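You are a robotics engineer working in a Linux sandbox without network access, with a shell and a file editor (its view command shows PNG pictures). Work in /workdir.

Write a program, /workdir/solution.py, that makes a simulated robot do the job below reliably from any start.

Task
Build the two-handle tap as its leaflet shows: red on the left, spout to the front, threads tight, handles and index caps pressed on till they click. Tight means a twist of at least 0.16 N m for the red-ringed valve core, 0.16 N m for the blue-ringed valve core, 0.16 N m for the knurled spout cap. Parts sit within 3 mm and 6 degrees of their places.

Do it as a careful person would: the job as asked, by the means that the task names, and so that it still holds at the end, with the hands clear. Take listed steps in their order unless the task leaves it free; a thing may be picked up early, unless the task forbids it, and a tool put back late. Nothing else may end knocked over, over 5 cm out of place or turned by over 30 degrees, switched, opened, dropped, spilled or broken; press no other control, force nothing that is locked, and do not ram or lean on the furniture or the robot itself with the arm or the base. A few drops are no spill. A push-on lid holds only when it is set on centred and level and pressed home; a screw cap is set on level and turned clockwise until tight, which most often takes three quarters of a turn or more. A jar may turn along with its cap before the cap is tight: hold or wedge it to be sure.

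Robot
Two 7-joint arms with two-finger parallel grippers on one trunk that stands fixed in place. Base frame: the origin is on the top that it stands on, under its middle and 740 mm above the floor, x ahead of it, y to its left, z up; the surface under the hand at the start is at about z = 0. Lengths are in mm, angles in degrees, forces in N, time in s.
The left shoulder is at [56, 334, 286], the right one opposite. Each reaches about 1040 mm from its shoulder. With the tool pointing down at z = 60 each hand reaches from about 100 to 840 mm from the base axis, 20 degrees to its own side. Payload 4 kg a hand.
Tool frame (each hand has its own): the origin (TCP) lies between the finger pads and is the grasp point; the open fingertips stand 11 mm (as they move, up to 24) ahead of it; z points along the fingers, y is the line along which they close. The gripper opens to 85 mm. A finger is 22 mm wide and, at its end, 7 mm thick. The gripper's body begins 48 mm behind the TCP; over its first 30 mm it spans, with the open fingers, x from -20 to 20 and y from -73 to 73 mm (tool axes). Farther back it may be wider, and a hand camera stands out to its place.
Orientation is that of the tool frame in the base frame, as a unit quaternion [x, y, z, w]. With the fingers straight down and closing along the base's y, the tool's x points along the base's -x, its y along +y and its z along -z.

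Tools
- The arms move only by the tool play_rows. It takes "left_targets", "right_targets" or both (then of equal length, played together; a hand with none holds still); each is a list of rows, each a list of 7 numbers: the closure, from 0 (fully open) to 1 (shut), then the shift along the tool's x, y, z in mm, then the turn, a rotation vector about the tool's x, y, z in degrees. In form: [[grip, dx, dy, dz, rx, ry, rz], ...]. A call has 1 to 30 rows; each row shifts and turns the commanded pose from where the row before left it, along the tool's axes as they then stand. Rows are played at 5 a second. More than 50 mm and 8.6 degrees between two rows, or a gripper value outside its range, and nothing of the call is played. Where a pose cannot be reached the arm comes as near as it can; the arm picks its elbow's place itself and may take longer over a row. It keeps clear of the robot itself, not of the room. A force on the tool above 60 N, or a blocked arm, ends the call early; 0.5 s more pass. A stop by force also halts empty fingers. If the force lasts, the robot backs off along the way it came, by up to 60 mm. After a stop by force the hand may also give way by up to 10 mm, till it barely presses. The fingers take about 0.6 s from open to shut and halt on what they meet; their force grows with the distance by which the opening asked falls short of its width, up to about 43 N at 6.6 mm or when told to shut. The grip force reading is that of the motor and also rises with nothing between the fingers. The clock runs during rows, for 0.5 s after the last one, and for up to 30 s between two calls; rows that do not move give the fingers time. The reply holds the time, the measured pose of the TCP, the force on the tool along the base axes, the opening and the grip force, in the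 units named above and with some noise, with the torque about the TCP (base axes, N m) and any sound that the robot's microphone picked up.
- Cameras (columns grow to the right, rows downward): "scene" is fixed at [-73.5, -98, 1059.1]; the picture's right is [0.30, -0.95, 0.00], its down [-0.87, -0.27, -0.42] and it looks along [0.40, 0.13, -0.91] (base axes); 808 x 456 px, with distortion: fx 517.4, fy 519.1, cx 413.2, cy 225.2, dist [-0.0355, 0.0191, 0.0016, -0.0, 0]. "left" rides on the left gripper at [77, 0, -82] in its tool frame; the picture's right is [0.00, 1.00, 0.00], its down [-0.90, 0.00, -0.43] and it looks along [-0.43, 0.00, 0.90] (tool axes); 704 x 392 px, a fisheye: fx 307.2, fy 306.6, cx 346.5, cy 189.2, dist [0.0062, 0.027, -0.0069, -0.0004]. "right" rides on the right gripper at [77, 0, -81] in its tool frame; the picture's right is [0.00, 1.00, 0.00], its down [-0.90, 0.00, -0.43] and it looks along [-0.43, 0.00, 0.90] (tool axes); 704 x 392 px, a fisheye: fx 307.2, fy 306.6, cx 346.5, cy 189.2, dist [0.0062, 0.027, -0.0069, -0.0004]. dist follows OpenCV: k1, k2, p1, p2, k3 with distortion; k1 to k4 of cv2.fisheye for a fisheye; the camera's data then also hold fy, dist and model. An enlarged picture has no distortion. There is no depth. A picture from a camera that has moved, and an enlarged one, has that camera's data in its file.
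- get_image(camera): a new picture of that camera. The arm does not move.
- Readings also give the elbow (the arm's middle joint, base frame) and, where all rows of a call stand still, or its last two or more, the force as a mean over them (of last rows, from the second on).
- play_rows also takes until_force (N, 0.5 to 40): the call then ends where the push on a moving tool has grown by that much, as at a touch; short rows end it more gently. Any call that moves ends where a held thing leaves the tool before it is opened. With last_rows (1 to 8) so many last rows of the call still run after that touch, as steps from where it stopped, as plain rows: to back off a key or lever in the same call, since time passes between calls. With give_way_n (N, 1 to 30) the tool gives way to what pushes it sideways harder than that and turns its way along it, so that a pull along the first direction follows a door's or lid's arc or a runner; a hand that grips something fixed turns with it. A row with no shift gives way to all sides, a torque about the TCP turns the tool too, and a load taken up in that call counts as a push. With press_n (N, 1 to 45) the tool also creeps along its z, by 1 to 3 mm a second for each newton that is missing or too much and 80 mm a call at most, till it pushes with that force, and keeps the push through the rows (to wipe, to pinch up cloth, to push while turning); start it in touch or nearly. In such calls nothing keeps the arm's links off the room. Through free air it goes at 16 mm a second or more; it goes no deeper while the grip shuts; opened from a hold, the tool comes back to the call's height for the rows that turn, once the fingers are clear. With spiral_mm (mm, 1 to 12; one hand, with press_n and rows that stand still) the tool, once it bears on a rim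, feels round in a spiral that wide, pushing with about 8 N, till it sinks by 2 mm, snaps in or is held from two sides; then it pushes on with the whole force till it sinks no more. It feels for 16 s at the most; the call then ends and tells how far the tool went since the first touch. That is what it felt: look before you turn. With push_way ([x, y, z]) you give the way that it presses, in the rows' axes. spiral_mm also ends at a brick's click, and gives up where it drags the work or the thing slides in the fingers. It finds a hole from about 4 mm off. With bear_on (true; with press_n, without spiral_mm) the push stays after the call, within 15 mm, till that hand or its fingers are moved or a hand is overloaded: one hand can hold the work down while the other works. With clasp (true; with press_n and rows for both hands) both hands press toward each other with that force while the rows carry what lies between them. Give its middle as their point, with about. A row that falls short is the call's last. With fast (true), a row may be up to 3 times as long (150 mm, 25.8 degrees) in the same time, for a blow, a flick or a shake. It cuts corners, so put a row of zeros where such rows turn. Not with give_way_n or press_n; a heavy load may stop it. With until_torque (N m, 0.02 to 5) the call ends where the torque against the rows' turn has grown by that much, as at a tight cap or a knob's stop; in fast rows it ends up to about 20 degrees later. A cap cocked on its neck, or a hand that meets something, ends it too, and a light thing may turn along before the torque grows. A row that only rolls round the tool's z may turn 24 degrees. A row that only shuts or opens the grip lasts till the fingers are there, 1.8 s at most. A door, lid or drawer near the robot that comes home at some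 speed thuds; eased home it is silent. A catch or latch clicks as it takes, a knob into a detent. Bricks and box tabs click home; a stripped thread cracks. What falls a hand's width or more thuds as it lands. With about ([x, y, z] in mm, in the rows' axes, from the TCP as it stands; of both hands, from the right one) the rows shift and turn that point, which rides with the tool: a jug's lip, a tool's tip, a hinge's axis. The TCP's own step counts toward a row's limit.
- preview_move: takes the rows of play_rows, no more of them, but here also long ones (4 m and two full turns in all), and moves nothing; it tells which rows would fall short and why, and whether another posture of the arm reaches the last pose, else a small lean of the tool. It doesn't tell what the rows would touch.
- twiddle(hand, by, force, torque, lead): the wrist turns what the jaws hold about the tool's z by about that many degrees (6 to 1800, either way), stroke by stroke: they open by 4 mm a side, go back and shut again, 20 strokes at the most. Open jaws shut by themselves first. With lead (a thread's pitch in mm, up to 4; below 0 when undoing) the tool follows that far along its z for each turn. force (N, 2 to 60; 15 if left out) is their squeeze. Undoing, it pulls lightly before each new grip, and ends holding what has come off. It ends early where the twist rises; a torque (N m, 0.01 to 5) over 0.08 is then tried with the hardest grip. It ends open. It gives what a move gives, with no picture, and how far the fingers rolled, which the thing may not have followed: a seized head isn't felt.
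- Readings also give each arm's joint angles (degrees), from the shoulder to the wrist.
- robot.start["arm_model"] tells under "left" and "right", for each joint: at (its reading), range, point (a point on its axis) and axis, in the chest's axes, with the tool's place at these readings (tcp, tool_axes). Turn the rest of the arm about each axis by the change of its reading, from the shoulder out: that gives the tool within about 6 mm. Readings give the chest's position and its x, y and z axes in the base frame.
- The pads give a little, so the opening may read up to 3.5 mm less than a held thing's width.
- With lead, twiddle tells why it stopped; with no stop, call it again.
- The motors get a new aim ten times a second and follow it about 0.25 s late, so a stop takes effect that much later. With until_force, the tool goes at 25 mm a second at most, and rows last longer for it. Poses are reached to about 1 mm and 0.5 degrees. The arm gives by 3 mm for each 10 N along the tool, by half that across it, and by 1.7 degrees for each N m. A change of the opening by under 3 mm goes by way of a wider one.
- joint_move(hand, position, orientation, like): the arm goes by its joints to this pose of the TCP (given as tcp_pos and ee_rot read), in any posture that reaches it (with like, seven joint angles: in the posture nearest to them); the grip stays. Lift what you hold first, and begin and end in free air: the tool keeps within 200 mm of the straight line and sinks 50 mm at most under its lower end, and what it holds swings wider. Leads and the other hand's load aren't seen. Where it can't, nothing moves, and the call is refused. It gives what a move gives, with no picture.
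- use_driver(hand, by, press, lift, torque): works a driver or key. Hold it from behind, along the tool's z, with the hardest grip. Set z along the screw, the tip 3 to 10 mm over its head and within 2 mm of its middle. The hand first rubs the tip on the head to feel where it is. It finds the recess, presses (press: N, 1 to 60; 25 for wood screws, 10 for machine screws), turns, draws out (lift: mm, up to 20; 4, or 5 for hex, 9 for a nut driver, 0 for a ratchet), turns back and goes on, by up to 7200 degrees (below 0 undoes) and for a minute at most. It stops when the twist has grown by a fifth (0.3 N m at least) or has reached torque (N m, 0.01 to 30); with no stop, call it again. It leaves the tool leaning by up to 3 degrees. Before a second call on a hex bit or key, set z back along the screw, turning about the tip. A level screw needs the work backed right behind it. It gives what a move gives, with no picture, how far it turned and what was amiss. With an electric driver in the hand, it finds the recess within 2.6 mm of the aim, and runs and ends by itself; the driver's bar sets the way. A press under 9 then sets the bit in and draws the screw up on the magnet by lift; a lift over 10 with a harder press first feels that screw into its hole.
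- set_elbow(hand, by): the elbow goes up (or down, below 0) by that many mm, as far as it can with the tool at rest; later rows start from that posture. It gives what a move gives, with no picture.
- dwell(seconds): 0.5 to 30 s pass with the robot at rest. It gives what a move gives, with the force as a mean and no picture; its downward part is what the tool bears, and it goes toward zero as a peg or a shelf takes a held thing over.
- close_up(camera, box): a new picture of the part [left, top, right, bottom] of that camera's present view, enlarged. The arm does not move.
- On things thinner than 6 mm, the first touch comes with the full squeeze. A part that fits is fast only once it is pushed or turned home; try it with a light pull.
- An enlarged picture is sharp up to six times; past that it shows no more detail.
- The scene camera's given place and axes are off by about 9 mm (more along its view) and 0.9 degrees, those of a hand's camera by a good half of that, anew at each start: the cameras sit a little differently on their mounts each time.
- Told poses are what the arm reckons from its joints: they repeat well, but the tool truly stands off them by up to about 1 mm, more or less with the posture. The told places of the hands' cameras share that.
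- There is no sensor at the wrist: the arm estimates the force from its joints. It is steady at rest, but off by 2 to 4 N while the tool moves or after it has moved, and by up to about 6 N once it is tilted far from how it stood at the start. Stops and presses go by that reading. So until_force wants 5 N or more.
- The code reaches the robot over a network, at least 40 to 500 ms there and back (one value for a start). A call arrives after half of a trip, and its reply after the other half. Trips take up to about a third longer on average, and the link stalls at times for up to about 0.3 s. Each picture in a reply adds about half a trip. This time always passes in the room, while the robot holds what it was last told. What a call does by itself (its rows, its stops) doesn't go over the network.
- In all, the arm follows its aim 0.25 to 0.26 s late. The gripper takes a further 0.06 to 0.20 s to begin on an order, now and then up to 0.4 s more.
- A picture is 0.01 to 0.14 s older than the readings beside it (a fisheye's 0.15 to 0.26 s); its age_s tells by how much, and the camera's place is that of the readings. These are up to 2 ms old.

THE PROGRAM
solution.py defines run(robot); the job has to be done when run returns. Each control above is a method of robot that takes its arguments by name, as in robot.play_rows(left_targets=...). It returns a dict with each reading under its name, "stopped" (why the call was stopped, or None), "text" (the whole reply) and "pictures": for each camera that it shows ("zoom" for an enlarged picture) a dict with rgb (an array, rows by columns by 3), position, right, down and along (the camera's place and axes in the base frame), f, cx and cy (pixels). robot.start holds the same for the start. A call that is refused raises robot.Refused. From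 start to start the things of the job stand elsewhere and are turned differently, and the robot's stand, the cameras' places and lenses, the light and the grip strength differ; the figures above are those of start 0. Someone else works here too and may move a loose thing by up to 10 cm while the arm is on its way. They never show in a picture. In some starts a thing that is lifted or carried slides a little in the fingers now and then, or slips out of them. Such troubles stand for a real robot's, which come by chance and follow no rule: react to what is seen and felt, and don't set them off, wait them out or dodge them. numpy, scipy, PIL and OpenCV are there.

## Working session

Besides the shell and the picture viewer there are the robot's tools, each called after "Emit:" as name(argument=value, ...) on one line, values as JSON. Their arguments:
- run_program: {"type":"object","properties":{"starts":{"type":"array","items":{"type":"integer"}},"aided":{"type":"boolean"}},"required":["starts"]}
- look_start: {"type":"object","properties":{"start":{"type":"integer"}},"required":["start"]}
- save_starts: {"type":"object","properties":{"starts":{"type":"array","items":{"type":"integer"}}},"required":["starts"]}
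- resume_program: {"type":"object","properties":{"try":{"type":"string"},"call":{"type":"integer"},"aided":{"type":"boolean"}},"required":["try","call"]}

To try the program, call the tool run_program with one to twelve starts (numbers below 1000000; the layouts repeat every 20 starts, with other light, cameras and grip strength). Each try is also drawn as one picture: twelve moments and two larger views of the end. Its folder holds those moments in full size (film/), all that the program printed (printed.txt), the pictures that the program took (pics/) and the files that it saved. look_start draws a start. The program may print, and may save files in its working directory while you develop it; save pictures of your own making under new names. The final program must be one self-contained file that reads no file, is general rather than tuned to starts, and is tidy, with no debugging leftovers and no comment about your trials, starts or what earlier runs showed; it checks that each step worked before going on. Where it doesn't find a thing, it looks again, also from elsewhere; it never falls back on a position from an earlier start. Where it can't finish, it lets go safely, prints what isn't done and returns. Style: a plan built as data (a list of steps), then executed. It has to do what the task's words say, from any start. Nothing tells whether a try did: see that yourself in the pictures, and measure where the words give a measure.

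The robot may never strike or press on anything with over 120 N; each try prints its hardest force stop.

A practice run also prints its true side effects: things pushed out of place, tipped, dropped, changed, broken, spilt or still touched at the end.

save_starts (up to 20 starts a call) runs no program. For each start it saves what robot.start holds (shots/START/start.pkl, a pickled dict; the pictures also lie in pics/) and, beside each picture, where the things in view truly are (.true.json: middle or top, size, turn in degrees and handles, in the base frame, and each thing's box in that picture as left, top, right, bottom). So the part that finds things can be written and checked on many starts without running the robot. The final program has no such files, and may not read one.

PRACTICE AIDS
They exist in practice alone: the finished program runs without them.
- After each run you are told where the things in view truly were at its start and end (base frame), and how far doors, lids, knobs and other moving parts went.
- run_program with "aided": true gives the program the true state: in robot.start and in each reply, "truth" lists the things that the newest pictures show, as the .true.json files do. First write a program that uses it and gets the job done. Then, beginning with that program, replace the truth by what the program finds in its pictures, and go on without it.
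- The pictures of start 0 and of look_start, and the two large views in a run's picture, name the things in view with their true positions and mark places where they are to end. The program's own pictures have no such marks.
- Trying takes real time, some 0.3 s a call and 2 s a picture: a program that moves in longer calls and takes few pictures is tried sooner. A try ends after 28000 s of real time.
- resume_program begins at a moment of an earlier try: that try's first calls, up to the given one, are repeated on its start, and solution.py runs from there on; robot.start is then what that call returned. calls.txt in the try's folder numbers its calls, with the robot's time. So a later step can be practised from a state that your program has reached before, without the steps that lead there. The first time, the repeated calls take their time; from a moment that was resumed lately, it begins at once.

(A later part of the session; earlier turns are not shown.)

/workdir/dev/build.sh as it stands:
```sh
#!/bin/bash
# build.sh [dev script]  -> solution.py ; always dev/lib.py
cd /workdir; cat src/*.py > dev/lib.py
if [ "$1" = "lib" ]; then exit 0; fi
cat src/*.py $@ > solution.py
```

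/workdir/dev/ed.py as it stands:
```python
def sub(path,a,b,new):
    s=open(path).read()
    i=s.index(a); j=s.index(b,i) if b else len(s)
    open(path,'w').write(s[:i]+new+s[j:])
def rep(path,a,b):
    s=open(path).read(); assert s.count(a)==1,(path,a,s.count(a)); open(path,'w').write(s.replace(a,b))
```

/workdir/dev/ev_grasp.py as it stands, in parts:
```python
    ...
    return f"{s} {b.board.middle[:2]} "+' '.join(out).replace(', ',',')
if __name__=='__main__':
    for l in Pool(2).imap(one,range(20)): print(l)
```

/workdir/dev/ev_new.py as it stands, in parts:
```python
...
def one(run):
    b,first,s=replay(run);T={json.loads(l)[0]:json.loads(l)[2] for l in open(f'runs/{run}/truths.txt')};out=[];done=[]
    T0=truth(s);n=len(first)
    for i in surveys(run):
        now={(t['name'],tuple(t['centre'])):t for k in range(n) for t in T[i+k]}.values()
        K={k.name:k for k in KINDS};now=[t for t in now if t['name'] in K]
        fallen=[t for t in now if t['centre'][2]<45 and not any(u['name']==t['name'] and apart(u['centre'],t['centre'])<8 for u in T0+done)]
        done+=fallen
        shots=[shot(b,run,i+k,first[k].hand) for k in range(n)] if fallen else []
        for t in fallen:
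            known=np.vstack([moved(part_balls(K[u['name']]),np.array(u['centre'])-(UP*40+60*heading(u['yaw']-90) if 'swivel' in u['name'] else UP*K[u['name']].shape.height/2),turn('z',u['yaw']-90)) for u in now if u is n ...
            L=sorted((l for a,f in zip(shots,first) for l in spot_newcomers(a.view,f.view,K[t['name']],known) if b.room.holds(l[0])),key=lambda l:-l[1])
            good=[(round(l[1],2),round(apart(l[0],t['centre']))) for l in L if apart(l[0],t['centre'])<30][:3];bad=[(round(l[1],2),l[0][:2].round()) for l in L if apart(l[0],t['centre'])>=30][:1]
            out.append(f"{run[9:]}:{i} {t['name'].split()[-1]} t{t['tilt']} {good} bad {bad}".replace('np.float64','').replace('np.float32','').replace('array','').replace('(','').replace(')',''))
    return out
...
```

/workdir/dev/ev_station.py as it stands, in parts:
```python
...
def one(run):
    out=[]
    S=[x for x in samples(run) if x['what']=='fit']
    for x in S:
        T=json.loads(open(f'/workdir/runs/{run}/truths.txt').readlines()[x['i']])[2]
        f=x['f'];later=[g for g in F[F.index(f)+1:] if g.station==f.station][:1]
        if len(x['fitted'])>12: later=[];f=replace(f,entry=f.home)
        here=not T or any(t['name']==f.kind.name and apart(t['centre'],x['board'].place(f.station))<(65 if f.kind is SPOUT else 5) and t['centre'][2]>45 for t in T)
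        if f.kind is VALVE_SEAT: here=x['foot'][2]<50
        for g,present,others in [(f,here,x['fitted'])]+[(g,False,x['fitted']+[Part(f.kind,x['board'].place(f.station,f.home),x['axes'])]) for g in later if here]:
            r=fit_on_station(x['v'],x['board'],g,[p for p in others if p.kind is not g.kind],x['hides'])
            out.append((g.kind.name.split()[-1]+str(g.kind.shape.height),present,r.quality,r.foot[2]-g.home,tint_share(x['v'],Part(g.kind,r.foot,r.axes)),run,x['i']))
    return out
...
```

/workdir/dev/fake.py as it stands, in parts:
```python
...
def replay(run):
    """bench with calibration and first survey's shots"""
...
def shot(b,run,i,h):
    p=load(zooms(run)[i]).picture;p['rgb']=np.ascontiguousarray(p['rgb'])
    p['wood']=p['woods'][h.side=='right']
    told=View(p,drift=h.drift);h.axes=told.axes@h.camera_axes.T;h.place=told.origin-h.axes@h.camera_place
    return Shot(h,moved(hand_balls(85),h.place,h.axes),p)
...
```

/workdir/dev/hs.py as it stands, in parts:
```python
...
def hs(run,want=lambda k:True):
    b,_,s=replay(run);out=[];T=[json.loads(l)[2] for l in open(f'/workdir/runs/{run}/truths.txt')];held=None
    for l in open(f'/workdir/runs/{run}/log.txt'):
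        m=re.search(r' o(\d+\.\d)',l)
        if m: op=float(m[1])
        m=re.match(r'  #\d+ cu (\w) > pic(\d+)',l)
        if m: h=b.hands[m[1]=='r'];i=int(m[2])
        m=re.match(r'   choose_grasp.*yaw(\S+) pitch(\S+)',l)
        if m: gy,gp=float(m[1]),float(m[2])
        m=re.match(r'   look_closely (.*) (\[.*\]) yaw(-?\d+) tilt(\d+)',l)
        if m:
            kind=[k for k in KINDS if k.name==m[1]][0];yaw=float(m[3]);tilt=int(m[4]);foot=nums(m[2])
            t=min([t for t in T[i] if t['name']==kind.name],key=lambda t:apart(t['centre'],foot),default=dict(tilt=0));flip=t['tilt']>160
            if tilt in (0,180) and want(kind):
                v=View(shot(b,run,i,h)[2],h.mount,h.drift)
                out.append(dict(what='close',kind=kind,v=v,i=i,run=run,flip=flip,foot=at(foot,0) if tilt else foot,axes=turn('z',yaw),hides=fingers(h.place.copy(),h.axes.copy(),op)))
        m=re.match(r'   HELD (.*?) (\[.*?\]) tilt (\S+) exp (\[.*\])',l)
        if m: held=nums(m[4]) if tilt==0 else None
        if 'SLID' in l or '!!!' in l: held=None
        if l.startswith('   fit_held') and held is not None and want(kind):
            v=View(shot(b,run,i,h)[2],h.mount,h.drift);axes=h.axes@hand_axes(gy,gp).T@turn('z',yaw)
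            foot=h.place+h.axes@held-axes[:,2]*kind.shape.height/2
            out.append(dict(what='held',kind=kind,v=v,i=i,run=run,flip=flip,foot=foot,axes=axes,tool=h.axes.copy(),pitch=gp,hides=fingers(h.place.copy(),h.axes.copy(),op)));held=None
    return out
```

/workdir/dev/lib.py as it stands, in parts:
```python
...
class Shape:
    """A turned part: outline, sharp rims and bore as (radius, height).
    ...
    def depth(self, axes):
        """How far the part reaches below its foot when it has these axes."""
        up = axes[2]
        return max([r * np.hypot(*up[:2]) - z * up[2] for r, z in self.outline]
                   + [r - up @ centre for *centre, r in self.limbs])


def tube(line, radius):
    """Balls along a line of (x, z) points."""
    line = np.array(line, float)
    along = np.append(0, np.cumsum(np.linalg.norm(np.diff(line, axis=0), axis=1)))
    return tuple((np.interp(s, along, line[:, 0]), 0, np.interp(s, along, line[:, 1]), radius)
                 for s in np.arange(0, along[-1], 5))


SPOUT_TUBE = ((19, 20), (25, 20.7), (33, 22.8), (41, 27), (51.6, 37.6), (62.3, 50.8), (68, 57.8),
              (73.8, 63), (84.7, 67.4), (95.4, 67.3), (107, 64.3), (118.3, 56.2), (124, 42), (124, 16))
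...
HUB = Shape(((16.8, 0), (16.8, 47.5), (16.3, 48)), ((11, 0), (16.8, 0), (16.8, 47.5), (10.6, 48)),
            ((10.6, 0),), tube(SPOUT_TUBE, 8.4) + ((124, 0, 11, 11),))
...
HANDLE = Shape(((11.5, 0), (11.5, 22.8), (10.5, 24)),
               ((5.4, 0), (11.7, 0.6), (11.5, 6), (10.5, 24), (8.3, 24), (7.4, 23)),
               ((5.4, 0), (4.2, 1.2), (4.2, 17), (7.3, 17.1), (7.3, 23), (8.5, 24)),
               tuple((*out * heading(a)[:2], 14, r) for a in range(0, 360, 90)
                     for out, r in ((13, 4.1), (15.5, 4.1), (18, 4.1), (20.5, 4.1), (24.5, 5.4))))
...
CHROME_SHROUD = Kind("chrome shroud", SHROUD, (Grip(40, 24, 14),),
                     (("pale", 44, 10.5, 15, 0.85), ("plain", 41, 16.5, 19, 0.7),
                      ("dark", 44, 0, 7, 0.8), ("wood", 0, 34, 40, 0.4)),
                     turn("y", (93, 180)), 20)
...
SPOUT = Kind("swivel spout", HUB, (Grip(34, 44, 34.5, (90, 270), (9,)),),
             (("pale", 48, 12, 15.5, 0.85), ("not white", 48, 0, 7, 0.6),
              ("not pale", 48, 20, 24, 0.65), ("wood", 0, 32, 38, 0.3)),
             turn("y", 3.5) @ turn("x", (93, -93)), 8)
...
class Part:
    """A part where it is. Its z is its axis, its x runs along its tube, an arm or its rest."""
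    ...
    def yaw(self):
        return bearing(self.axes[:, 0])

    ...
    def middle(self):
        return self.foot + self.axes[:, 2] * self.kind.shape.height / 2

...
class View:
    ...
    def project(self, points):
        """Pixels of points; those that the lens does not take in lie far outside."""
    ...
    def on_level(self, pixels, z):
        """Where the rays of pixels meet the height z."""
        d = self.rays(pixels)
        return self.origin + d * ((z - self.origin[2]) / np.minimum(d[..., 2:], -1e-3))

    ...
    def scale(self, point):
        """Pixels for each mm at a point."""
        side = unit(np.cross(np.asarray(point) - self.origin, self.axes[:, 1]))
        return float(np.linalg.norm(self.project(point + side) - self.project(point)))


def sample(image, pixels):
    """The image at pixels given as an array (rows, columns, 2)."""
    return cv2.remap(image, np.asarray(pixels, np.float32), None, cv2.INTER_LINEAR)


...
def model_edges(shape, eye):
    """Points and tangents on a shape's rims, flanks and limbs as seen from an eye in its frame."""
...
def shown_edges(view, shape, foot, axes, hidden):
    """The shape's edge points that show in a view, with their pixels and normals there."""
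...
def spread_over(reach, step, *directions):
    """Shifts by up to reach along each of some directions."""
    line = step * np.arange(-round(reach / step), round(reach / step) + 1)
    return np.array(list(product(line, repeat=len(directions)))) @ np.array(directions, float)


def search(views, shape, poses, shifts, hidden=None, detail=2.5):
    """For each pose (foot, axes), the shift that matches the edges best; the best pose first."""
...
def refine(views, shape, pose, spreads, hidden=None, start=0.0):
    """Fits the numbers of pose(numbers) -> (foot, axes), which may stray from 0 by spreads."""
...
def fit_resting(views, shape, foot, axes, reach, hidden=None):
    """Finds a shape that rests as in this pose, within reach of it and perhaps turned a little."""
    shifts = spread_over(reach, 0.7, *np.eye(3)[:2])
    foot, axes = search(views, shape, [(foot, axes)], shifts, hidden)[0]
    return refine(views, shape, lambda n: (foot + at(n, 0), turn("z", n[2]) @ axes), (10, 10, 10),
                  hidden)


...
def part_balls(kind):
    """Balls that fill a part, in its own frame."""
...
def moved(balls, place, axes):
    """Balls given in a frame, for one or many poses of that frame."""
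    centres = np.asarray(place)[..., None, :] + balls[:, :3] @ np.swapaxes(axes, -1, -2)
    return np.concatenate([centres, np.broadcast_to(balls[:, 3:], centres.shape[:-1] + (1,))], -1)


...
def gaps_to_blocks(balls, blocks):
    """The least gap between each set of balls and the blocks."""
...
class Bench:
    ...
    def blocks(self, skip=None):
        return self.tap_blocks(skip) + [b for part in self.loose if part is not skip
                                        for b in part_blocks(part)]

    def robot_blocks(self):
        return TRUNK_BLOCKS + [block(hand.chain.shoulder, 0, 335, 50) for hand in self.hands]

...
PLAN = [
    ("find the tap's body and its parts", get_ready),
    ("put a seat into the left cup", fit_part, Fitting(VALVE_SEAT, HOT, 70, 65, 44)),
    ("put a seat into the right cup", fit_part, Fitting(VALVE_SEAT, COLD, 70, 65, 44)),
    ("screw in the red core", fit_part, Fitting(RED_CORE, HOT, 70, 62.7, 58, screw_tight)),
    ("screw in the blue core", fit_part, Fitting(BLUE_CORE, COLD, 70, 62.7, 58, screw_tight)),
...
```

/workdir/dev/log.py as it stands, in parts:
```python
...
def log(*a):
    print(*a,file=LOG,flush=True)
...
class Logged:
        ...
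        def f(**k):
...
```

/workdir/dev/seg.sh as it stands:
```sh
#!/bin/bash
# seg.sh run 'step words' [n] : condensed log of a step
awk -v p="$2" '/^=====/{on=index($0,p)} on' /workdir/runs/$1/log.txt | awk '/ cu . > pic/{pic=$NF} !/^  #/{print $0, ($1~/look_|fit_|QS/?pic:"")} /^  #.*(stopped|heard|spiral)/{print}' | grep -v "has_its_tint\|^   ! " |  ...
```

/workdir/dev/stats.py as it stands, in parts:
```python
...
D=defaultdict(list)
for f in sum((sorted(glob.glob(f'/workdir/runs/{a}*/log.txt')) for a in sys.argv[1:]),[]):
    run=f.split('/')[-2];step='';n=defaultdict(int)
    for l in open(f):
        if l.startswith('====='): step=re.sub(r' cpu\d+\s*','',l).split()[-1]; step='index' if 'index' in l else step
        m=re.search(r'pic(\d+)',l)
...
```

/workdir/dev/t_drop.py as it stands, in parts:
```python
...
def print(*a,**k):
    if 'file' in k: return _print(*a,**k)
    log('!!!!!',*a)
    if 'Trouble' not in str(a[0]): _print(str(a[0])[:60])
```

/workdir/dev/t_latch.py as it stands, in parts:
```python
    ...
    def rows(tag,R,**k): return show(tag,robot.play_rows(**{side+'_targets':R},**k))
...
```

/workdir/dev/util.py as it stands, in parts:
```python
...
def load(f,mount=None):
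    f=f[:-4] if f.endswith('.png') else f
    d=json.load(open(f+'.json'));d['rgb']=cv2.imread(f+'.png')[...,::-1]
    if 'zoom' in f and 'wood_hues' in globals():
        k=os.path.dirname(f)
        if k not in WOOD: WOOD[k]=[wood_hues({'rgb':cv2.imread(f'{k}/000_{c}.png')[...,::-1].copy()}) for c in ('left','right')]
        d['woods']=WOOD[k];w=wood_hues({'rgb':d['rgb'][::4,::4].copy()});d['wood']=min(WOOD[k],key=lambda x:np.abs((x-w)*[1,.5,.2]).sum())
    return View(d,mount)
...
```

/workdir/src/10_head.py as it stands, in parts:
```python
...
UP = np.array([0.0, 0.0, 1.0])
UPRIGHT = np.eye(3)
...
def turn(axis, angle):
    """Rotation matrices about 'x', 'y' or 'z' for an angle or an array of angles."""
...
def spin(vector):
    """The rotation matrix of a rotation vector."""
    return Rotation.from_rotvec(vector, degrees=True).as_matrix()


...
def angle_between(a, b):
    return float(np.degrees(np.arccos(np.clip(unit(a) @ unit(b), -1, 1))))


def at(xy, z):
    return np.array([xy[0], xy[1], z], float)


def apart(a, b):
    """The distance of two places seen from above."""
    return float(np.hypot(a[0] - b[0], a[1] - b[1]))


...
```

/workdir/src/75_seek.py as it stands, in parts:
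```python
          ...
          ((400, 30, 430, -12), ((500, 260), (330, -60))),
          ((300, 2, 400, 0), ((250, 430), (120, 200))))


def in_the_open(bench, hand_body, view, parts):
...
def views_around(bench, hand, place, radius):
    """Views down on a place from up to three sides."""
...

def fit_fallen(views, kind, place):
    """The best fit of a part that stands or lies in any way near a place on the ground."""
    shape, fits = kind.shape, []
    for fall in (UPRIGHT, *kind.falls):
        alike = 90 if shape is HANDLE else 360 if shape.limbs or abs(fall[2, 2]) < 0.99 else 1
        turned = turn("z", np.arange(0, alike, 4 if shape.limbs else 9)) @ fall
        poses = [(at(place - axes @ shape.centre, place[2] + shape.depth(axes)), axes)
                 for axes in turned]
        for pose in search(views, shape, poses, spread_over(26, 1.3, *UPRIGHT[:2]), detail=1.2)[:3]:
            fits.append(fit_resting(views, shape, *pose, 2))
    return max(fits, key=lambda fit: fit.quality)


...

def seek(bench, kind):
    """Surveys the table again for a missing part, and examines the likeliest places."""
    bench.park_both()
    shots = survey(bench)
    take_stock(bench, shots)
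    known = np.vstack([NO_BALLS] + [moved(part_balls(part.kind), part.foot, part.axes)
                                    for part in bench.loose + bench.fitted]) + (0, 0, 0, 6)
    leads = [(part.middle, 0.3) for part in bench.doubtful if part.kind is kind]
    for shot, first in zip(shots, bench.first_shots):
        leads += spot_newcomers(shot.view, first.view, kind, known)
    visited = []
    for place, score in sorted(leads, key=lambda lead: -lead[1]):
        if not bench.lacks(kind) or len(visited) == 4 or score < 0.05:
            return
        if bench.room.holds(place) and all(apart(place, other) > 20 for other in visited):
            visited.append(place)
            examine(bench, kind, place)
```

View /workdir/dev/a.png

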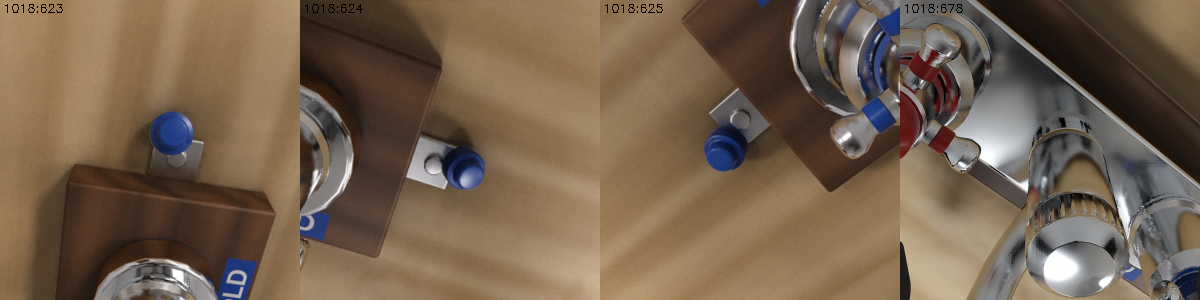

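```bash
cd /workdir; python - <<'E'
import sys; sys.path.insert(0,'dev')
from ed import *
sub('src/75_seek.py','def fit_fallen(','def seek(','''def fit_fallen(views, shape, falls, place, reach):
    """The best fit of a shape that lies in one of these ways within reach of a place on the ground."""
    shifts, fits = spread_over(reach, 1.3, *UPRIGHT[:2]), []
    for fall in falls:
        level = abs(fall[2, 2]) > 0.99
        alike = 360 if shape is HUB or not level else 90 if shape is HANDLE else 1
        poses = [(at(place - axes @ shape.centre, place[2] + shape.depth(axes)), axes)
                 for axes in turn("z", np.arange(0, alike, 4 if shape.limbs else 9)) @ fall]
        for pose in search(views, shape, poses, shifts, detail=1.2)[:3]:
            fits.append(fit_resting(views, shape, *pose, 2))
    return max(fits, key=lambda fit: fit.quality)


def recognise(bench, views, kind, place):
    """The part of a kind that stands, lies or leans on something near a place, if there is one."""
    grounds = {bench.board.ground(near) for near in place + spread_over(20, 20, *UPRIGHT[:2])}
    best = None
    for falls, reach, least in (((UPRIGHT, *kind.falls), 26, 0.38), (LEANING, 13, 0.45)):
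        for ground in grounds:
            fit = fit_fallen(views, kind.shape, falls, at(place, ground), reach)
            free = gaps_to_blocks(moved(part_balls(kind), fit.foot, fit.axes), bench.blocks()) > -6
            if free and fit.quality > max(least, best.score if best else 0):
                best = Part(kind, fit.foot, fit.axes, fit.quality)
        if best and best.score > 0.5:
            break
    return best


def examine(bench, kind, place):
    """Looks from several sides for a part of a kind at a place; tells whether it is there."""
    for hand in sorted(bench.hands, key=lambda hand: abs(apart(hand.chain.shoulder, place) - 400)):
        views = views_around(bench, hand, place, 110 if kind is SPOUT else 65)
        if views:
            part = recognise(bench, views, kind, place)
            bench.loose += [part] if part else []
            return bool(part)
    return False


''')
rep('src/75_seek.py','''          ((300, 2, 400, 0), ((250, 430), (120, 200))))
''','''          ((300, 2, 400, 0), ((250, 430), (120, 200))))
LEANING = turn("y", np.arange(10, 171, 10))
''')
E
dev/build.sh lib
cat > dev/ev_rec.py <<'E'
import sys,time,json,re,glob; sys.path.insert(0,'/workdir/dev')
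from fake import *
from multiprocessing import Pool
STEPS={s[0]:s[2] for s in PLAN if len(s)>2}
def cases(run):
    out=[];step=None;pics=[];done=[]
    for l in open(f'/workdir/runs/{run}/log.txt'):
        if l.startswith('====='):
            if step and step not in done: done.append(step)
            step=STEPS.get(re.sub(r' cpu\d+\s*','',l)[6:])
        m=re.search(r' cu (.) > pic(\d+)',l)
        if m: pics.append((int(m[2]),m[1]))
        if l.startswith('   fit_fallen') and not(out and out[-1][2]==pics[-3:]): out.append((run,PLAN.index(next(s for s in PLAN if len(s)>2 and s[2] is step)),pics[-3:]))
    return out
def one(c):
    run,k,pics=c;b,shots,s=replay(run);f=PLAN[k][2]
    b.fitted=[Part(s[2].kind,b.board.place(s[2].station,s[2].home),turn('z',b.board.yaw+s[2].yaws[0])) for s in PLAN[1:k]]
    h=b.hands[pics[0][1]=='r'];V=[shot(b,run,i,h).view for i,_ in pics]
    place=np.mean([v.on_level(v.size/2,20) for v in V],0)
    T=[json.loads(l) for l in open(f'/workdir/runs/{run}/truths.txt')][pics[-1][0]][2]
    T=[t for t in T if t['name']==f.kind.name and apart(t['centre'],place)<45 and t['centre'][2]<60]
    t=time.time();p=recognise(b,V,f.kind,place)
    return f"{run[9:]}:{pics[-1][0]} {f.kind.name[-9:]} {p and (p.middle.round().astype(int).tolist(),round(p.tilt),round(p.score,2))} T{[(list(map(int,t['centre'])),t['tilt']) for t in T]} {time.time()-t:.0f}s".replace('np.float64','').replace(', ',',')
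if __name__=='__main__':
    C=sum((cases(os.path.basename(r)) for a in sys.argv[1:] for r in sorted(glob.glob(f'/workdir/runs/{a}*'))),[])
    print(len(C),flush=True)
    for l in Pool(2).imap(one,C): print(l,flush=True)
E
timeout 570 python dev/ev_rec.py 029_start1018 029_start1000 2>&1 | tail -50 | cut -c1-130
```

```text
51
1018:72 alve seat ([225,18,31],0,(0.74)) T[([225,18,31],0)] 7s
1018:129 alve core ([359,-249,14],118,(0.49)) T[([359,-249,14],118)] 25s
1018:135 alve core ([176,144,18],68,(0.56)) T[([176,144,18],66)] 8s
1018:166 me shroud ([72,-11,21],93,(0.64)) T[([72,-11,21],93)] 2s
1018:200 me shroud None T[([379,183,21],93)] 20s
1018:255 vel spout None T[([326,-253,14],94)] 109s
1018:258 vel spout None T[([326,-253,14],94)] 109s
1018:261 vel spout None T[] 122s
1018:264 vel spout None T[] 107s
1018:286 vel spout ([361,-203,18],93,(0.4)) T[([326,-253,14],94)] 111s
1018:309 vel spout ([361,-203,18],93,(0.39)) T[([326,-253,14],94)] 110s
1018:332 vel spout None T[([326,-253,14],94)] 112s
1018:335 vel spout ([361,-203,18],93,(0.39)) T[([326,-253,14],94)] 107s
1018:337 vel spout ([-22,-67,84],30,(0.47)) T[] 85s
```

```bash
cd /workdir; cat > dev/ov.py <<'E'
import sys,json; sys.path.insert(0,'/workdir/dev')
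from fake import *
def overlay(V,shape,fit,W=420):
    out=[]
    for v in V:
        im=v.rgb.copy();pts,px,n=shown_edges(v,shape,fit.foot,fit.axes,None)
        for p in px: cv2.circle(im,tuple(int(round(x)) for x in p),2,(0,255,0),-1)
        lo=np.clip(px.min(0)-30,0,700).astype(int);s=int((px.max(0)-lo).max()+30)
        out.append(cv2.resize(np.pad(im,((0,700),(0,700),(0,0)))[lo[1]:lo[1]+s,lo[0]:lo[0]+s],(W,W),interpolation=cv2.INTER_AREA))
    return np.hstack(out)
if __name__=='__main__':
    run='029_start1018';b,shots,s=replay(run);rows=[]
    side={json.loads(l)[0]:json.loads(l)[1] for l in open(f'/workdir/runs/{run}/truths.txt')}
    for last,kind,ground in ((286,SPOUT,0),(200,CHROME_SHROUD,0)):
        h=b.hands[side[last]=='right'];V=[shot(b,run,i,h).view for i in range(last-2,last+1)]
        place=np.mean([v.on_level(v.size/2,20) for v in V],0)
        f=fit_fallen(V,kind.shape,kind.falls,at(place,0),26);print(place,f.foot,f.quality)
        rows.append(overlay(V,kind.shape,f))
    cv2.imwrite('/workdir/dev/a.png',np.vstack(rows)[...,::-1])
E
python dev/ov.py; dev/seg.sh 029_start1018 "put on the spout" 400 110 | grep -v "fit_on_station\|take_stock\|choose_grasp" | head -40
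```

```text
[ 327.91 -257.69   20.  ] [ 383.83 -210.8    19.26] 0.4004400440044004
[378.52 185.11  20.  ] [396.7  197.01  22.18] 0.375
===== put on the spout 
look_closely swivel spout [355.2,-300.0,0] yaw-90 tilt0 s0.73 q0.70 pic212
look_closely swivel spout [355.2,-300.1,0] yaw-90 tilt0 s0.73 q0.59 pic213
HELD swivel spout [ 0.3 59.7 17.9] tilt -0 exp [ 0.1 -0.  33. ] 
DROP swivel spout u0.20 [ 335.1 -259.9  194.5] 
#595 rows r 2x[0.5,-8.1,-16.1,0] > t1609 p[319.2,-228.3,194.0] F[0.2,-2.0,0.3] T-0.08 o38.1 heard: thud
!!!!!  DROP 
MOVED swivel spout -> [326.0, -253.0, 14.0] yaw -158.0 tilt 94 
QS [0.22, 0.24] pic233
!!!!!  the swivel spout is not where it was 
fit_fallen [383.8,-210.6,19.3] yaw-108 tilt93.0 q0.37 pic255
fit_fallen [383.3,-212.1,19.3] yaw-112 tilt93.0 q0.37 pic258
fit_fallen [313.7,-199.9,19.3] yaw48 tilt93.0 q0.17 pic261
fit_fallen [209.5,26.3,19.3] yaw-160 tilt93.0 q0.14 pic264
!!!!!  the swivel spout is nowhere to be seen 
fit_fallen [383.9,-210.8,19.3] yaw-109 tilt93.0 q0.39 pic286
QS [0.32] pic287
!!!!!  the swivel spout is not where it was 
fit_fallen [383.9,-210.8,19.3] yaw-108 tilt93.0 q0.40 pic309
QS [0.33] pic310
!!!!!  the swivel spout is not where it was 
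fit_fallen [383.1,-211.7,19.3] yaw-112 tilt93.0 q0.37 pic332
fit_fallen [383.9,-210.9,19.3] yaw-108 tilt93.0 q0.37 pic335
fit_fallen [-196.5,-28.8,19.3] yaw-84 tilt93.0 q0.15 pic337
fit_fallen [-84.6,16.8,19.3] yaw-88 tilt93.0 q0.16 pic340
!!!!!  the swivel spout is nowhere to be seen 
fit_fallen [383.2,-211.8,19.3] yaw-112 tilt93.0 q0.35 pic362
fit_fallen [383.2,-212.2,19.3] yaw-112 tilt93.0 q0.39 pic365
look_closely swivel spout [384.5,-212.6,19.3] yaw-111 tilt93 s0.39 q0.45 pic366
look_closely swivel spout [384.5,-212.2,19.3] yaw-111 tilt93 s0.39 q0.65 pic367
HELD swivel spout [ -4.6 -59.3  20.6] tilt 1 exp [-20.8  -0.1  15.8] 
fit_held d[-0.7,0.1,0.2] lean1.2 q0.58 pic368
SLID swivel spout [ -2.1 -59.9  17.2] tilt -4 exp [-21.5   0.1  16.4] 
MOVED swivel spout -> [198.0, 200.0, 14.0] yaw 42.0 tilt 94 
fit_fallen [158.1,140.2,19.3] yaw92 tilt93.0 q0.37 pic371
!!!!!  the swivel spout is not where it was laid 
QS [0.16, 0.19, 0.19] pic391
!!!!!  the swivel spout is not where it was 
fit_fallen [157.8,140.6,19.3] yaw91 tilt93.0 q0.38 pic413
fit_fallen [157.2,142.4,19.3] yaw88 tilt93.0 q0.40 pic416
```

View /workdir/dev/a.png

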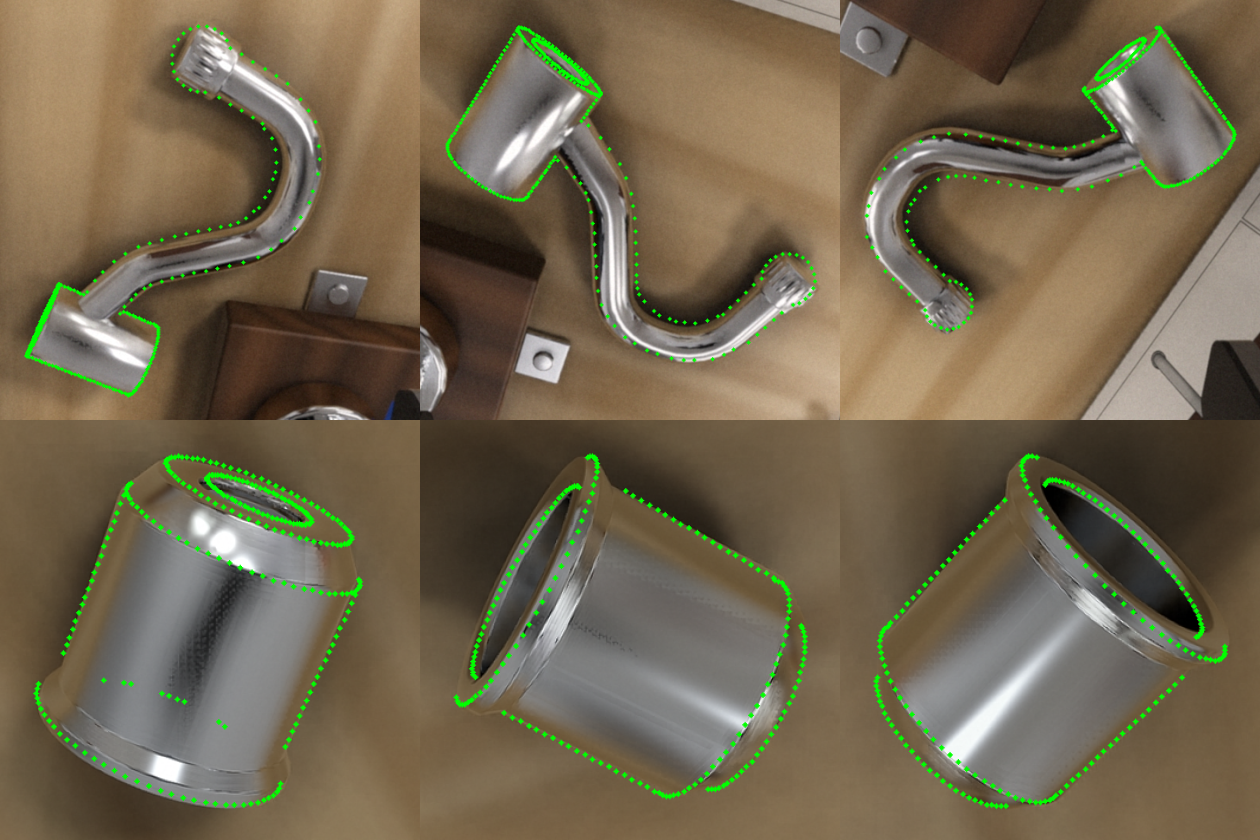

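```bash
cd /workdir; cat > dev/ev_rec2.py <<'E'
import sys; sys.path.insert(0,'/workdir/dev')
from ev_rec import *
def six(V,shape,f):
    c=f.foot+f.axes@shape.centre
    return refine(V,shape,lambda n:(c+n[:3]+spin(n[3:])@(f.foot-c),spin(n[3:])@f.axes),(5,5,1,2,2,5))
def one(c):
    run,k,pics=c;b,shots,s=replay(run);f=PLAN[k][2];kind=f.kind
    b.fitted=[Part(s[2].kind,b.board.place(s[2].station,s[2].home),turn('z',b.board.yaw+s[2].yaws[0])) for s in PLAN[1:k]]
    h=b.hands[pics[-1][1]=='r'];V=[shot(b,run,i,h).view for i,_ in pics]
    place=V[-1].on_level(V[-1].size/2,20);V=[v for v in V if apart(v.on_level(v.size/2,20),place)<40 and v.scale(place)>2.2] or V[-1:]
    place=np.mean([v.on_level(v.size/2,20) for v in V],0)
    T=[json.loads(l) for l in open(f'/workdir/runs/{run}/truths.txt')][pics[-1][0]][2]
    T=[t for t in T if t['name']==f.kind.name and apart(t['centre'],place)<45 and t['centre'][2]<60]
    grounds={b.board.ground(near) for near in place+spread_over(20,20,*UPRIGHT[:2])}
    F=[fit_fallen(V,kind.shape,(UPRIGHT,*kind.falls),at(place,g),26) for g in grounds]
    fit=max(F,key=lambda f:f.quality)
    free=gaps_to_blocks(moved(part_balls(kind),fit.foot,fit.axes),b.blocks()+b.robot_blocks())
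    B=six(V,kind.shape,fit);C=np.mean([fit_resting([v],kind.shape,fit.foot,fit.axes,1.5).quality for v in V])
    D=np.mean([fit_resting([v],kind.shape,B.foot,B.axes,0.8).quality for v in V])
    return dict(run=run,pic=pics[-1][0],kind=kind.name,n=len(V),A=fit.quality,B=B.quality,C=C,D=D,free=free,tilt=angle_between(fit.axes[:,2],UP),T=[t['tilt'] for t in T],dz=(B.foot+B.axes@kind.shape.centre-fit.foot-fit.axes@kind.shape.centre)[2],Bax=B.axes,Bfoot=B.foot)
if __name__=='__main__':
    C=sum((cases(os.path.basename(r)) for a in sys.argv[1:] for r in sorted(glob.glob(f'/workdir/runs/{a}*'))),[])
    print(len(C),flush=True)
    pickle.dump(Pool(2).map(one,C,1),open('/workdir/dev/rec2.pkl','wb'))
E
time python dev/ev_rec2.py 028 029 2>&1 | tail -5
```

```text
91
real	9m22.575s
user	18m19.775s
sys	0m6.805s
```

```bash
cd /workdir; python - <<'E'
import pickle,numpy as np
from collections import defaultdict
R=pickle.load(open('dev/rec2.pkl','rb'));G=defaultdict(list)
for r in R:
    k=r['kind'].replace('index cap','index').split()[-1]
    st='true' if r['T'] and abs(r['T'][0]-r['tilt'])<8 else 'wrongpose' if r['T'] else 'false' if r['free']>-6 else 'blocked'
    G[st,k].append(r)
for (st,k),v in sorted(G.items()):
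    f=(lambda a:f"{min(a):.2f}/{np.median(a):.2f}") if st=='true' else (lambda a:f"{np.median(a):.2f}/{max(a):.2f}")
    print(st,k,len(v),*[m+f([r[m] for r in v]) for m in 'ABCD'],'free%.0f..%.0f'%(min(r['free'] for r in v),max(r['free'] for r in v)),'dz%.1f'%np.median([r['dz'] for r in v]))
print([(r['run'][9:],r['pic'],r['kind'][-6:],round(r['tilt']),r['T'],round(r['A'],2)) for r in R if r['T'] and abs(r['T'][0]-r['tilt'])>=8 and r['T']!=[158]])
print([(r['Bax'][2].round(3).tolist(),r['Bfoot'][2].round(1)) for r in G['true','spout']][:6])
E
```

```text
blocked index 6 A0.45/0.47 B0.45/0.48 C0.44/0.48 D0.45/0.49 free-10..-9 dz0.3
blocked ring 1 A0.20/0.20 B0.26/0.26 C0.28/0.28 D0.25/0.25 free-11..-11 dz0.6
blocked shroud 2 A0.50/0.65 B0.55/0.74 C0.58/0.79 D0.59/0.77 free-16..-12 dz0.2
blocked spout 2 A0.14/0.15 B0.16/0.16 C0.17/0.18 D0.17/0.19 free-18..-13 dz0.1
false cap 3 A0.20/0.28 B0.21/0.32 C0.25/0.31 D0.24/0.31 free-2..30 dz0.0
false core 1 A0.79/0.79 B0.78/0.78 C0.83/0.83 D0.81/0.81 free0..0 dz0.5
false ring 1 A0.00/0.00 B0.00/0.00 C0.00/0.00 D0.00/0.00 free30..30 dz0.0
false seat 2 A0.01/0.01 B0.01/0.02 C0.00/0.00 D0.01/0.02 free30..30 dz0.0
false shroud 2 A0.00/0.00 B0.00/0.00 C0.00/0.00 D0.00/0.00 free30..30 dz0.0
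false spout 2 A0.16/0.17 B0.17/0.18 C0.17/0.19 D0.16/0.18 free10..30 dz-1.9
true cap 7 A0.42/0.50 B0.43/0.58 C0.45/0.55 D0.51/0.64 free-4..30 dz0.0
true core 8 A0.49/0.58 B0.50/0.66 C0.59/0.67 D0.60/0.71 free30..30 dz0.3
true handle 1 A0.71/0.71 B0.73/0.73 C0.78/0.78 D0.78/0.78 free30..30 dz0.3
true index 22 A0.55/0.64 B0.57/0.76 C0.68/0.82 D0.70/0.85 free30..30 dz0.6
true ring 1 A0.79/0.79 B0.81/0.81 C0.87/0.87 D0.87/0.87 free0..0 dz0.4
true seat 3 A0.64/0.74 B0.74/0.80 C0.87/0.88 D0.86/0.88 free0..30 dz0.5
true shroud 8 A0.38/0.58 B0.58/0.68 C0.56/0.69 D0.53/0.72 free-1..30 dz0.5
true spout 12 A0.36/0.38 B0.36/0.40 C0.37/0.41 D0.39/0.44 free17..30 dz-0.1
wrongpose index 7 A0.37/0.40 B0.39/0.41 C0.38/0.41 D0.41/0.45 free-5..-0 dz0.2
[]
[([-0.063, 0.997, -0.036], np.float64(18.8)), ([-0.064, 0.997, -0.033], np.float64(18.8)), ([-0.067, 0.997, -0.039], np.float64(18.3)), ([-0.065, 0.997, -0.038], np.float64(19.1)), ([-0.068, 0.997, -0.034], np.float64(19.0)), ([-0.064, 0.997, -0.047], np.float64(19.1))]
```

```bash
cd /workdir; cat > dev/tube.py <<'E'
import sys,json; sys.path.insert(0,'/workdir/dev')
from fake import *
R=pickle.load(open('/workdir/dev/rec2.pkl','rb'))
print([(r['run'],r['pic'],r['kind'],r['Bfoot'].round()) for r in R if 'core' in r['kind'] and not r['T']])
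R=[r for r in R if 'swivel' in r['kind'] and r['T']]
run=R[0]['run'];b,shots,s=replay(run)
side={json.loads(l)[0]:json.loads(l)[1] for l in open(f'/workdir/runs/{run}/truths.txt')}
S=8;X,Z=np.meshgrid(np.arange(-25,142,1/S),np.arange(85,-8,-1/S));acc=[];ed=[]
for r in R:
    for i in range(r['pic']-2,r['pic']+1):
        v=shot(b,run,i,b.hands[side[i]=='right']).view
        f=fit_resting([v],replace(HUB,limbs=HUB.limbs),r['Bfoot'],r['Bax'],0.8)
        im=sample(v.rgb,v.project(f.foot+np.stack([X,0*X,Z],-1)@f.axes.T)).astype(np.float32);acc.append(im)
        g=cv2.GaussianBlur(im,(0,0),1.5);e=np.sqrt((cv2.Sobel(g,-1,1,0)**2+cv2.Sobel(g,-1,0,1)**2).sum(2));ed.append(e/(e+25))
im=np.repeat(np.uint8(np.clip(np.mean(ed,0)*300,0,255))[...,None],3,2).copy()
P=lambda x,z:(int(round((x+25)*S)),int(round((85-z)*S)))
pts,_=model_edges(HUB,np.array([60,1e5,35.]))
for p in pts: cv2.circle(im,P(p[0],p[2]),2,(0,255,0),-1)
for x,z in SPOUT_TUBE: cv2.circle(im,P(x,z),3,(255,0,0),-1)
cv2.imwrite('/workdir/dev/a.png',im[...,::-1])
E
python dev/tube.py
```

```text
[('029_start1009', 85, 'blue-ringed valve core', array([ 332., -148.,   45.]))]Traceback (most recent call last):
  File "/workdir/dev/tube.py", line 11, in <module>
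    v=shot(b,run,i,b.hands[side[i]=='right']).view
                           ~~~~^^^
KeyError: 330
```

View /workdir/dev/a.png

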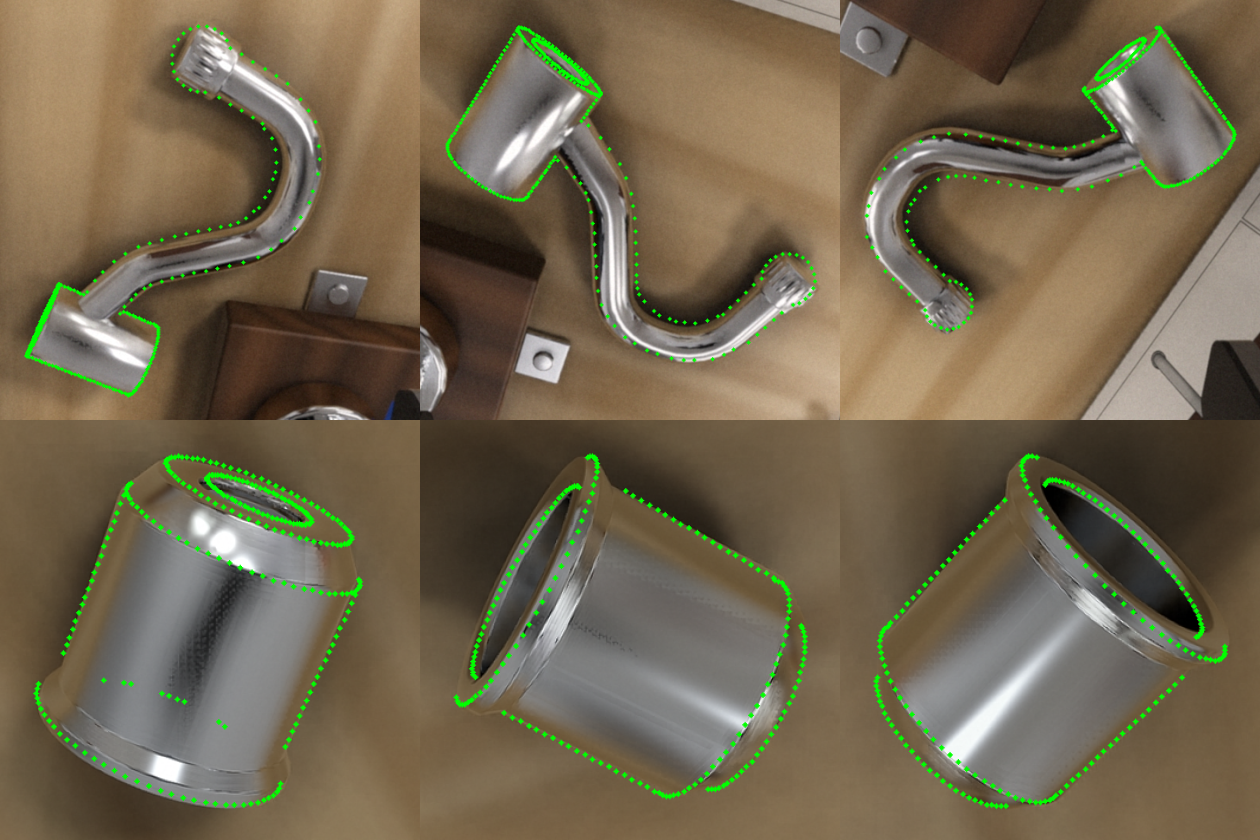

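```bash
cd /workdir; sed -i "s/and r\['T'\]\]$/and r['T'] and r['run'].endswith('1018')]/" dev/tube.py; python dev/tube.py
```

```text
[('029_start1009', 85, 'blue-ringed valve core', array([ 332., -148.,   45.]))]
```

View /workdir/dev/a.png

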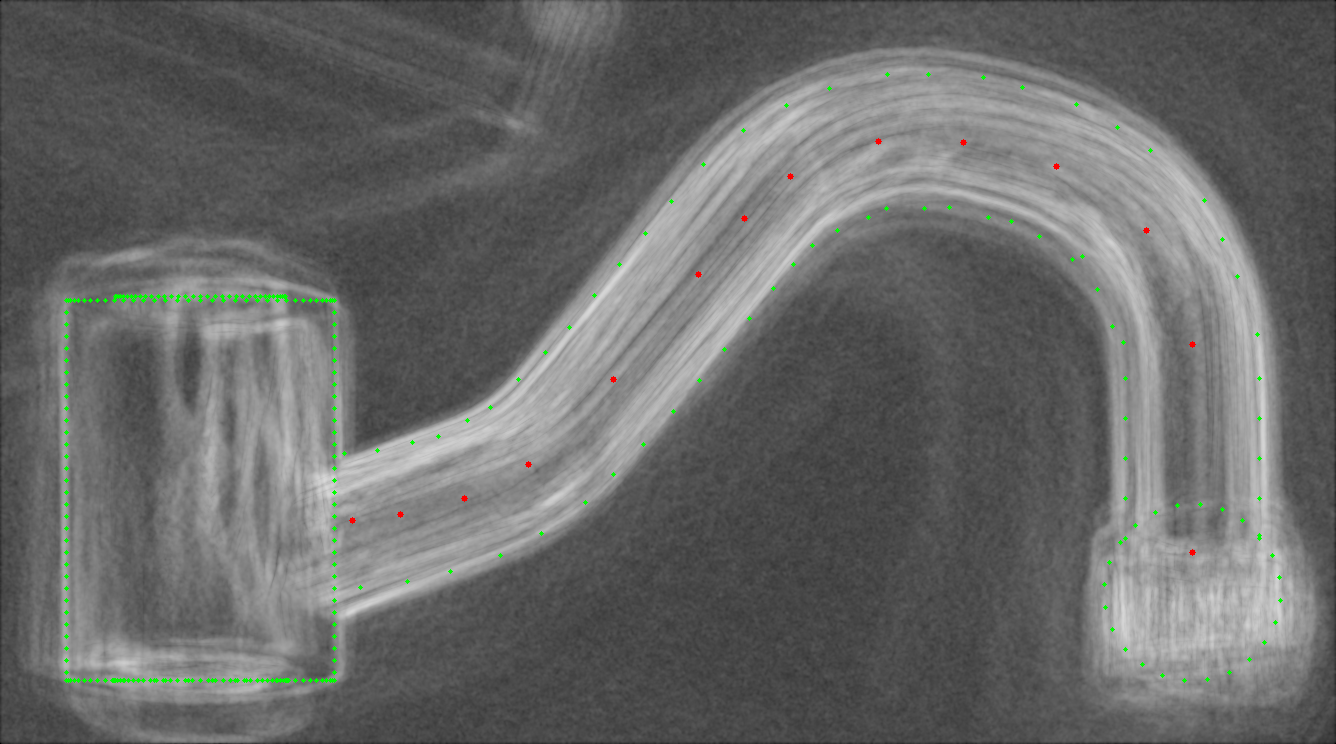

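```bash
cd /workdir; cat > dev/tube2.py <<'E'
import sys,json,re,glob; sys.path.insert(0,'/workdir/dev')
from fake import *
R=[r for r in pickle.load(open('/workdir/dev/rec2.pkl','rb')) if 'swivel' in r['kind'] and r['T']]
L=[];U=[]
for r in R[::2]:
    run=r['run'];b,shots,s=replay(run);side={json.loads(l)[0]:json.loads(l)[1] for l in open(f'/workdir/runs/{run}/truths.txt')}
    for i in range(r['pic']-2,r['pic']+1): L.append((shot(b,run,i,b.hands[side[i]=='right']).view,r['Bfoot'],r['Bax']))
for run in sorted(map(os.path.basename,glob.glob('/workdir/runs/028*'))):
    b,shots,s=replay(run)
    for l in open(f'/workdir/runs/{run}/log.txt'):
        m=re.search(r' cu (.) > pic(\d+)',l)
        if m: h=b.hands[m[1]=='r'];i=int(m[2])
        m=re.match(r'   (look_closely|fit_on_station) swivel spout \[(.*)\] yaw(\S+) tilt0\S* .*q0\.[5-9]',l)
        if m: U.append((shot(b,run,i,h).view,np.array(eval(m[2]),float),turn('z',float(m[3]))))
U=U[::2]
def q(shape):
    out=[]
    for S in (L,U):
        Q=[fit_resting([v],shape,f,a,1.5).quality for v,f,a in S];out+=[min(Q),np.mean(Q)]
    return np.round(out,3)
T2=((18,17.8),(33,23.2),(41,27.2),(46,31.5),(62,50.6),(68,57.8),(74,63.5),(82,67.5),(90,68.6),(98,67.5),(107,64.2),(116,58),(122,50),(124,42),(124,16))
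def hub(T=SPOUT_TUBE,rt=8.4,r=16.8,z0=0,z1=47.5,H=48,b0=11,b1=10.6):
    return Shape(((r,0),(r,z1),(r-0.5,H)),((b0,0),(r,z0),(r,z1),(b1,H)),((min(b0,b1),0),),tube(T,rt)+((124,0,11,11),))
print(len(L),len(U));cur={};best=q(hub());print(best)
for k,vals in (('T',[T2]),('rt',[8.7,9,9.3]),('r',[16.5,17,17.2]),('z0',[0.5,1]),('z1',[46.5,47]),('b0',[10.6,11.5]),('b1',[11,11.5]),('H',[47.6,48.4])):
    for v in vals:
        s=q(hub(**{**cur,k:v}));print(k,v if k!='T' else '',s)
        if s[1]+s[3]>best[1]+best[3]: best=s;cur[k]=v
print({k:v for k,v in cur.items() if k!='T'},'T' in cur,best)
E
python dev/tube2.py
```

```text
18 29
[0.35 0.45 0.39 0.61]
T  [0.35 0.46 0.36 0.63]
rt 8.7 [0.33 0.45 0.34 0.58]
rt 9 [0.32 0.43 0.32 0.56]
rt 9.3 [0.34 0.43 0.3  0.55]
r 16.5 [0.32 0.45 0.35 0.6 ]
r 17 [0.35 0.46 0.34 0.57]
r 17.2 [0.34 0.44 0.35 0.51]
z0 0.5 [0.36 0.47 0.39 0.63]
z0 1 [0.41 0.49 0.31 0.63]
z1 46.5 [0.33 0.46 0.36 0.6 ]
z1 47 [0.38 0.47 0.32 0.61]
b0 10.6 [0.41 0.48 0.3  0.61]
b0 11.5 [0.33 0.48 0.31 0.63]
b1 11 [0.4  0.49 0.32 0.56]
b1 11.5 [0.37 0.48 0.35 0.55]
H 47.6 [0.43 0.51 0.33 0.64]
H 48.4 [0.37 0.49 0.33 0.61]
{'z0': 1, 'H': 47.6} True [0.43 0.51 0.33 0.64]
```

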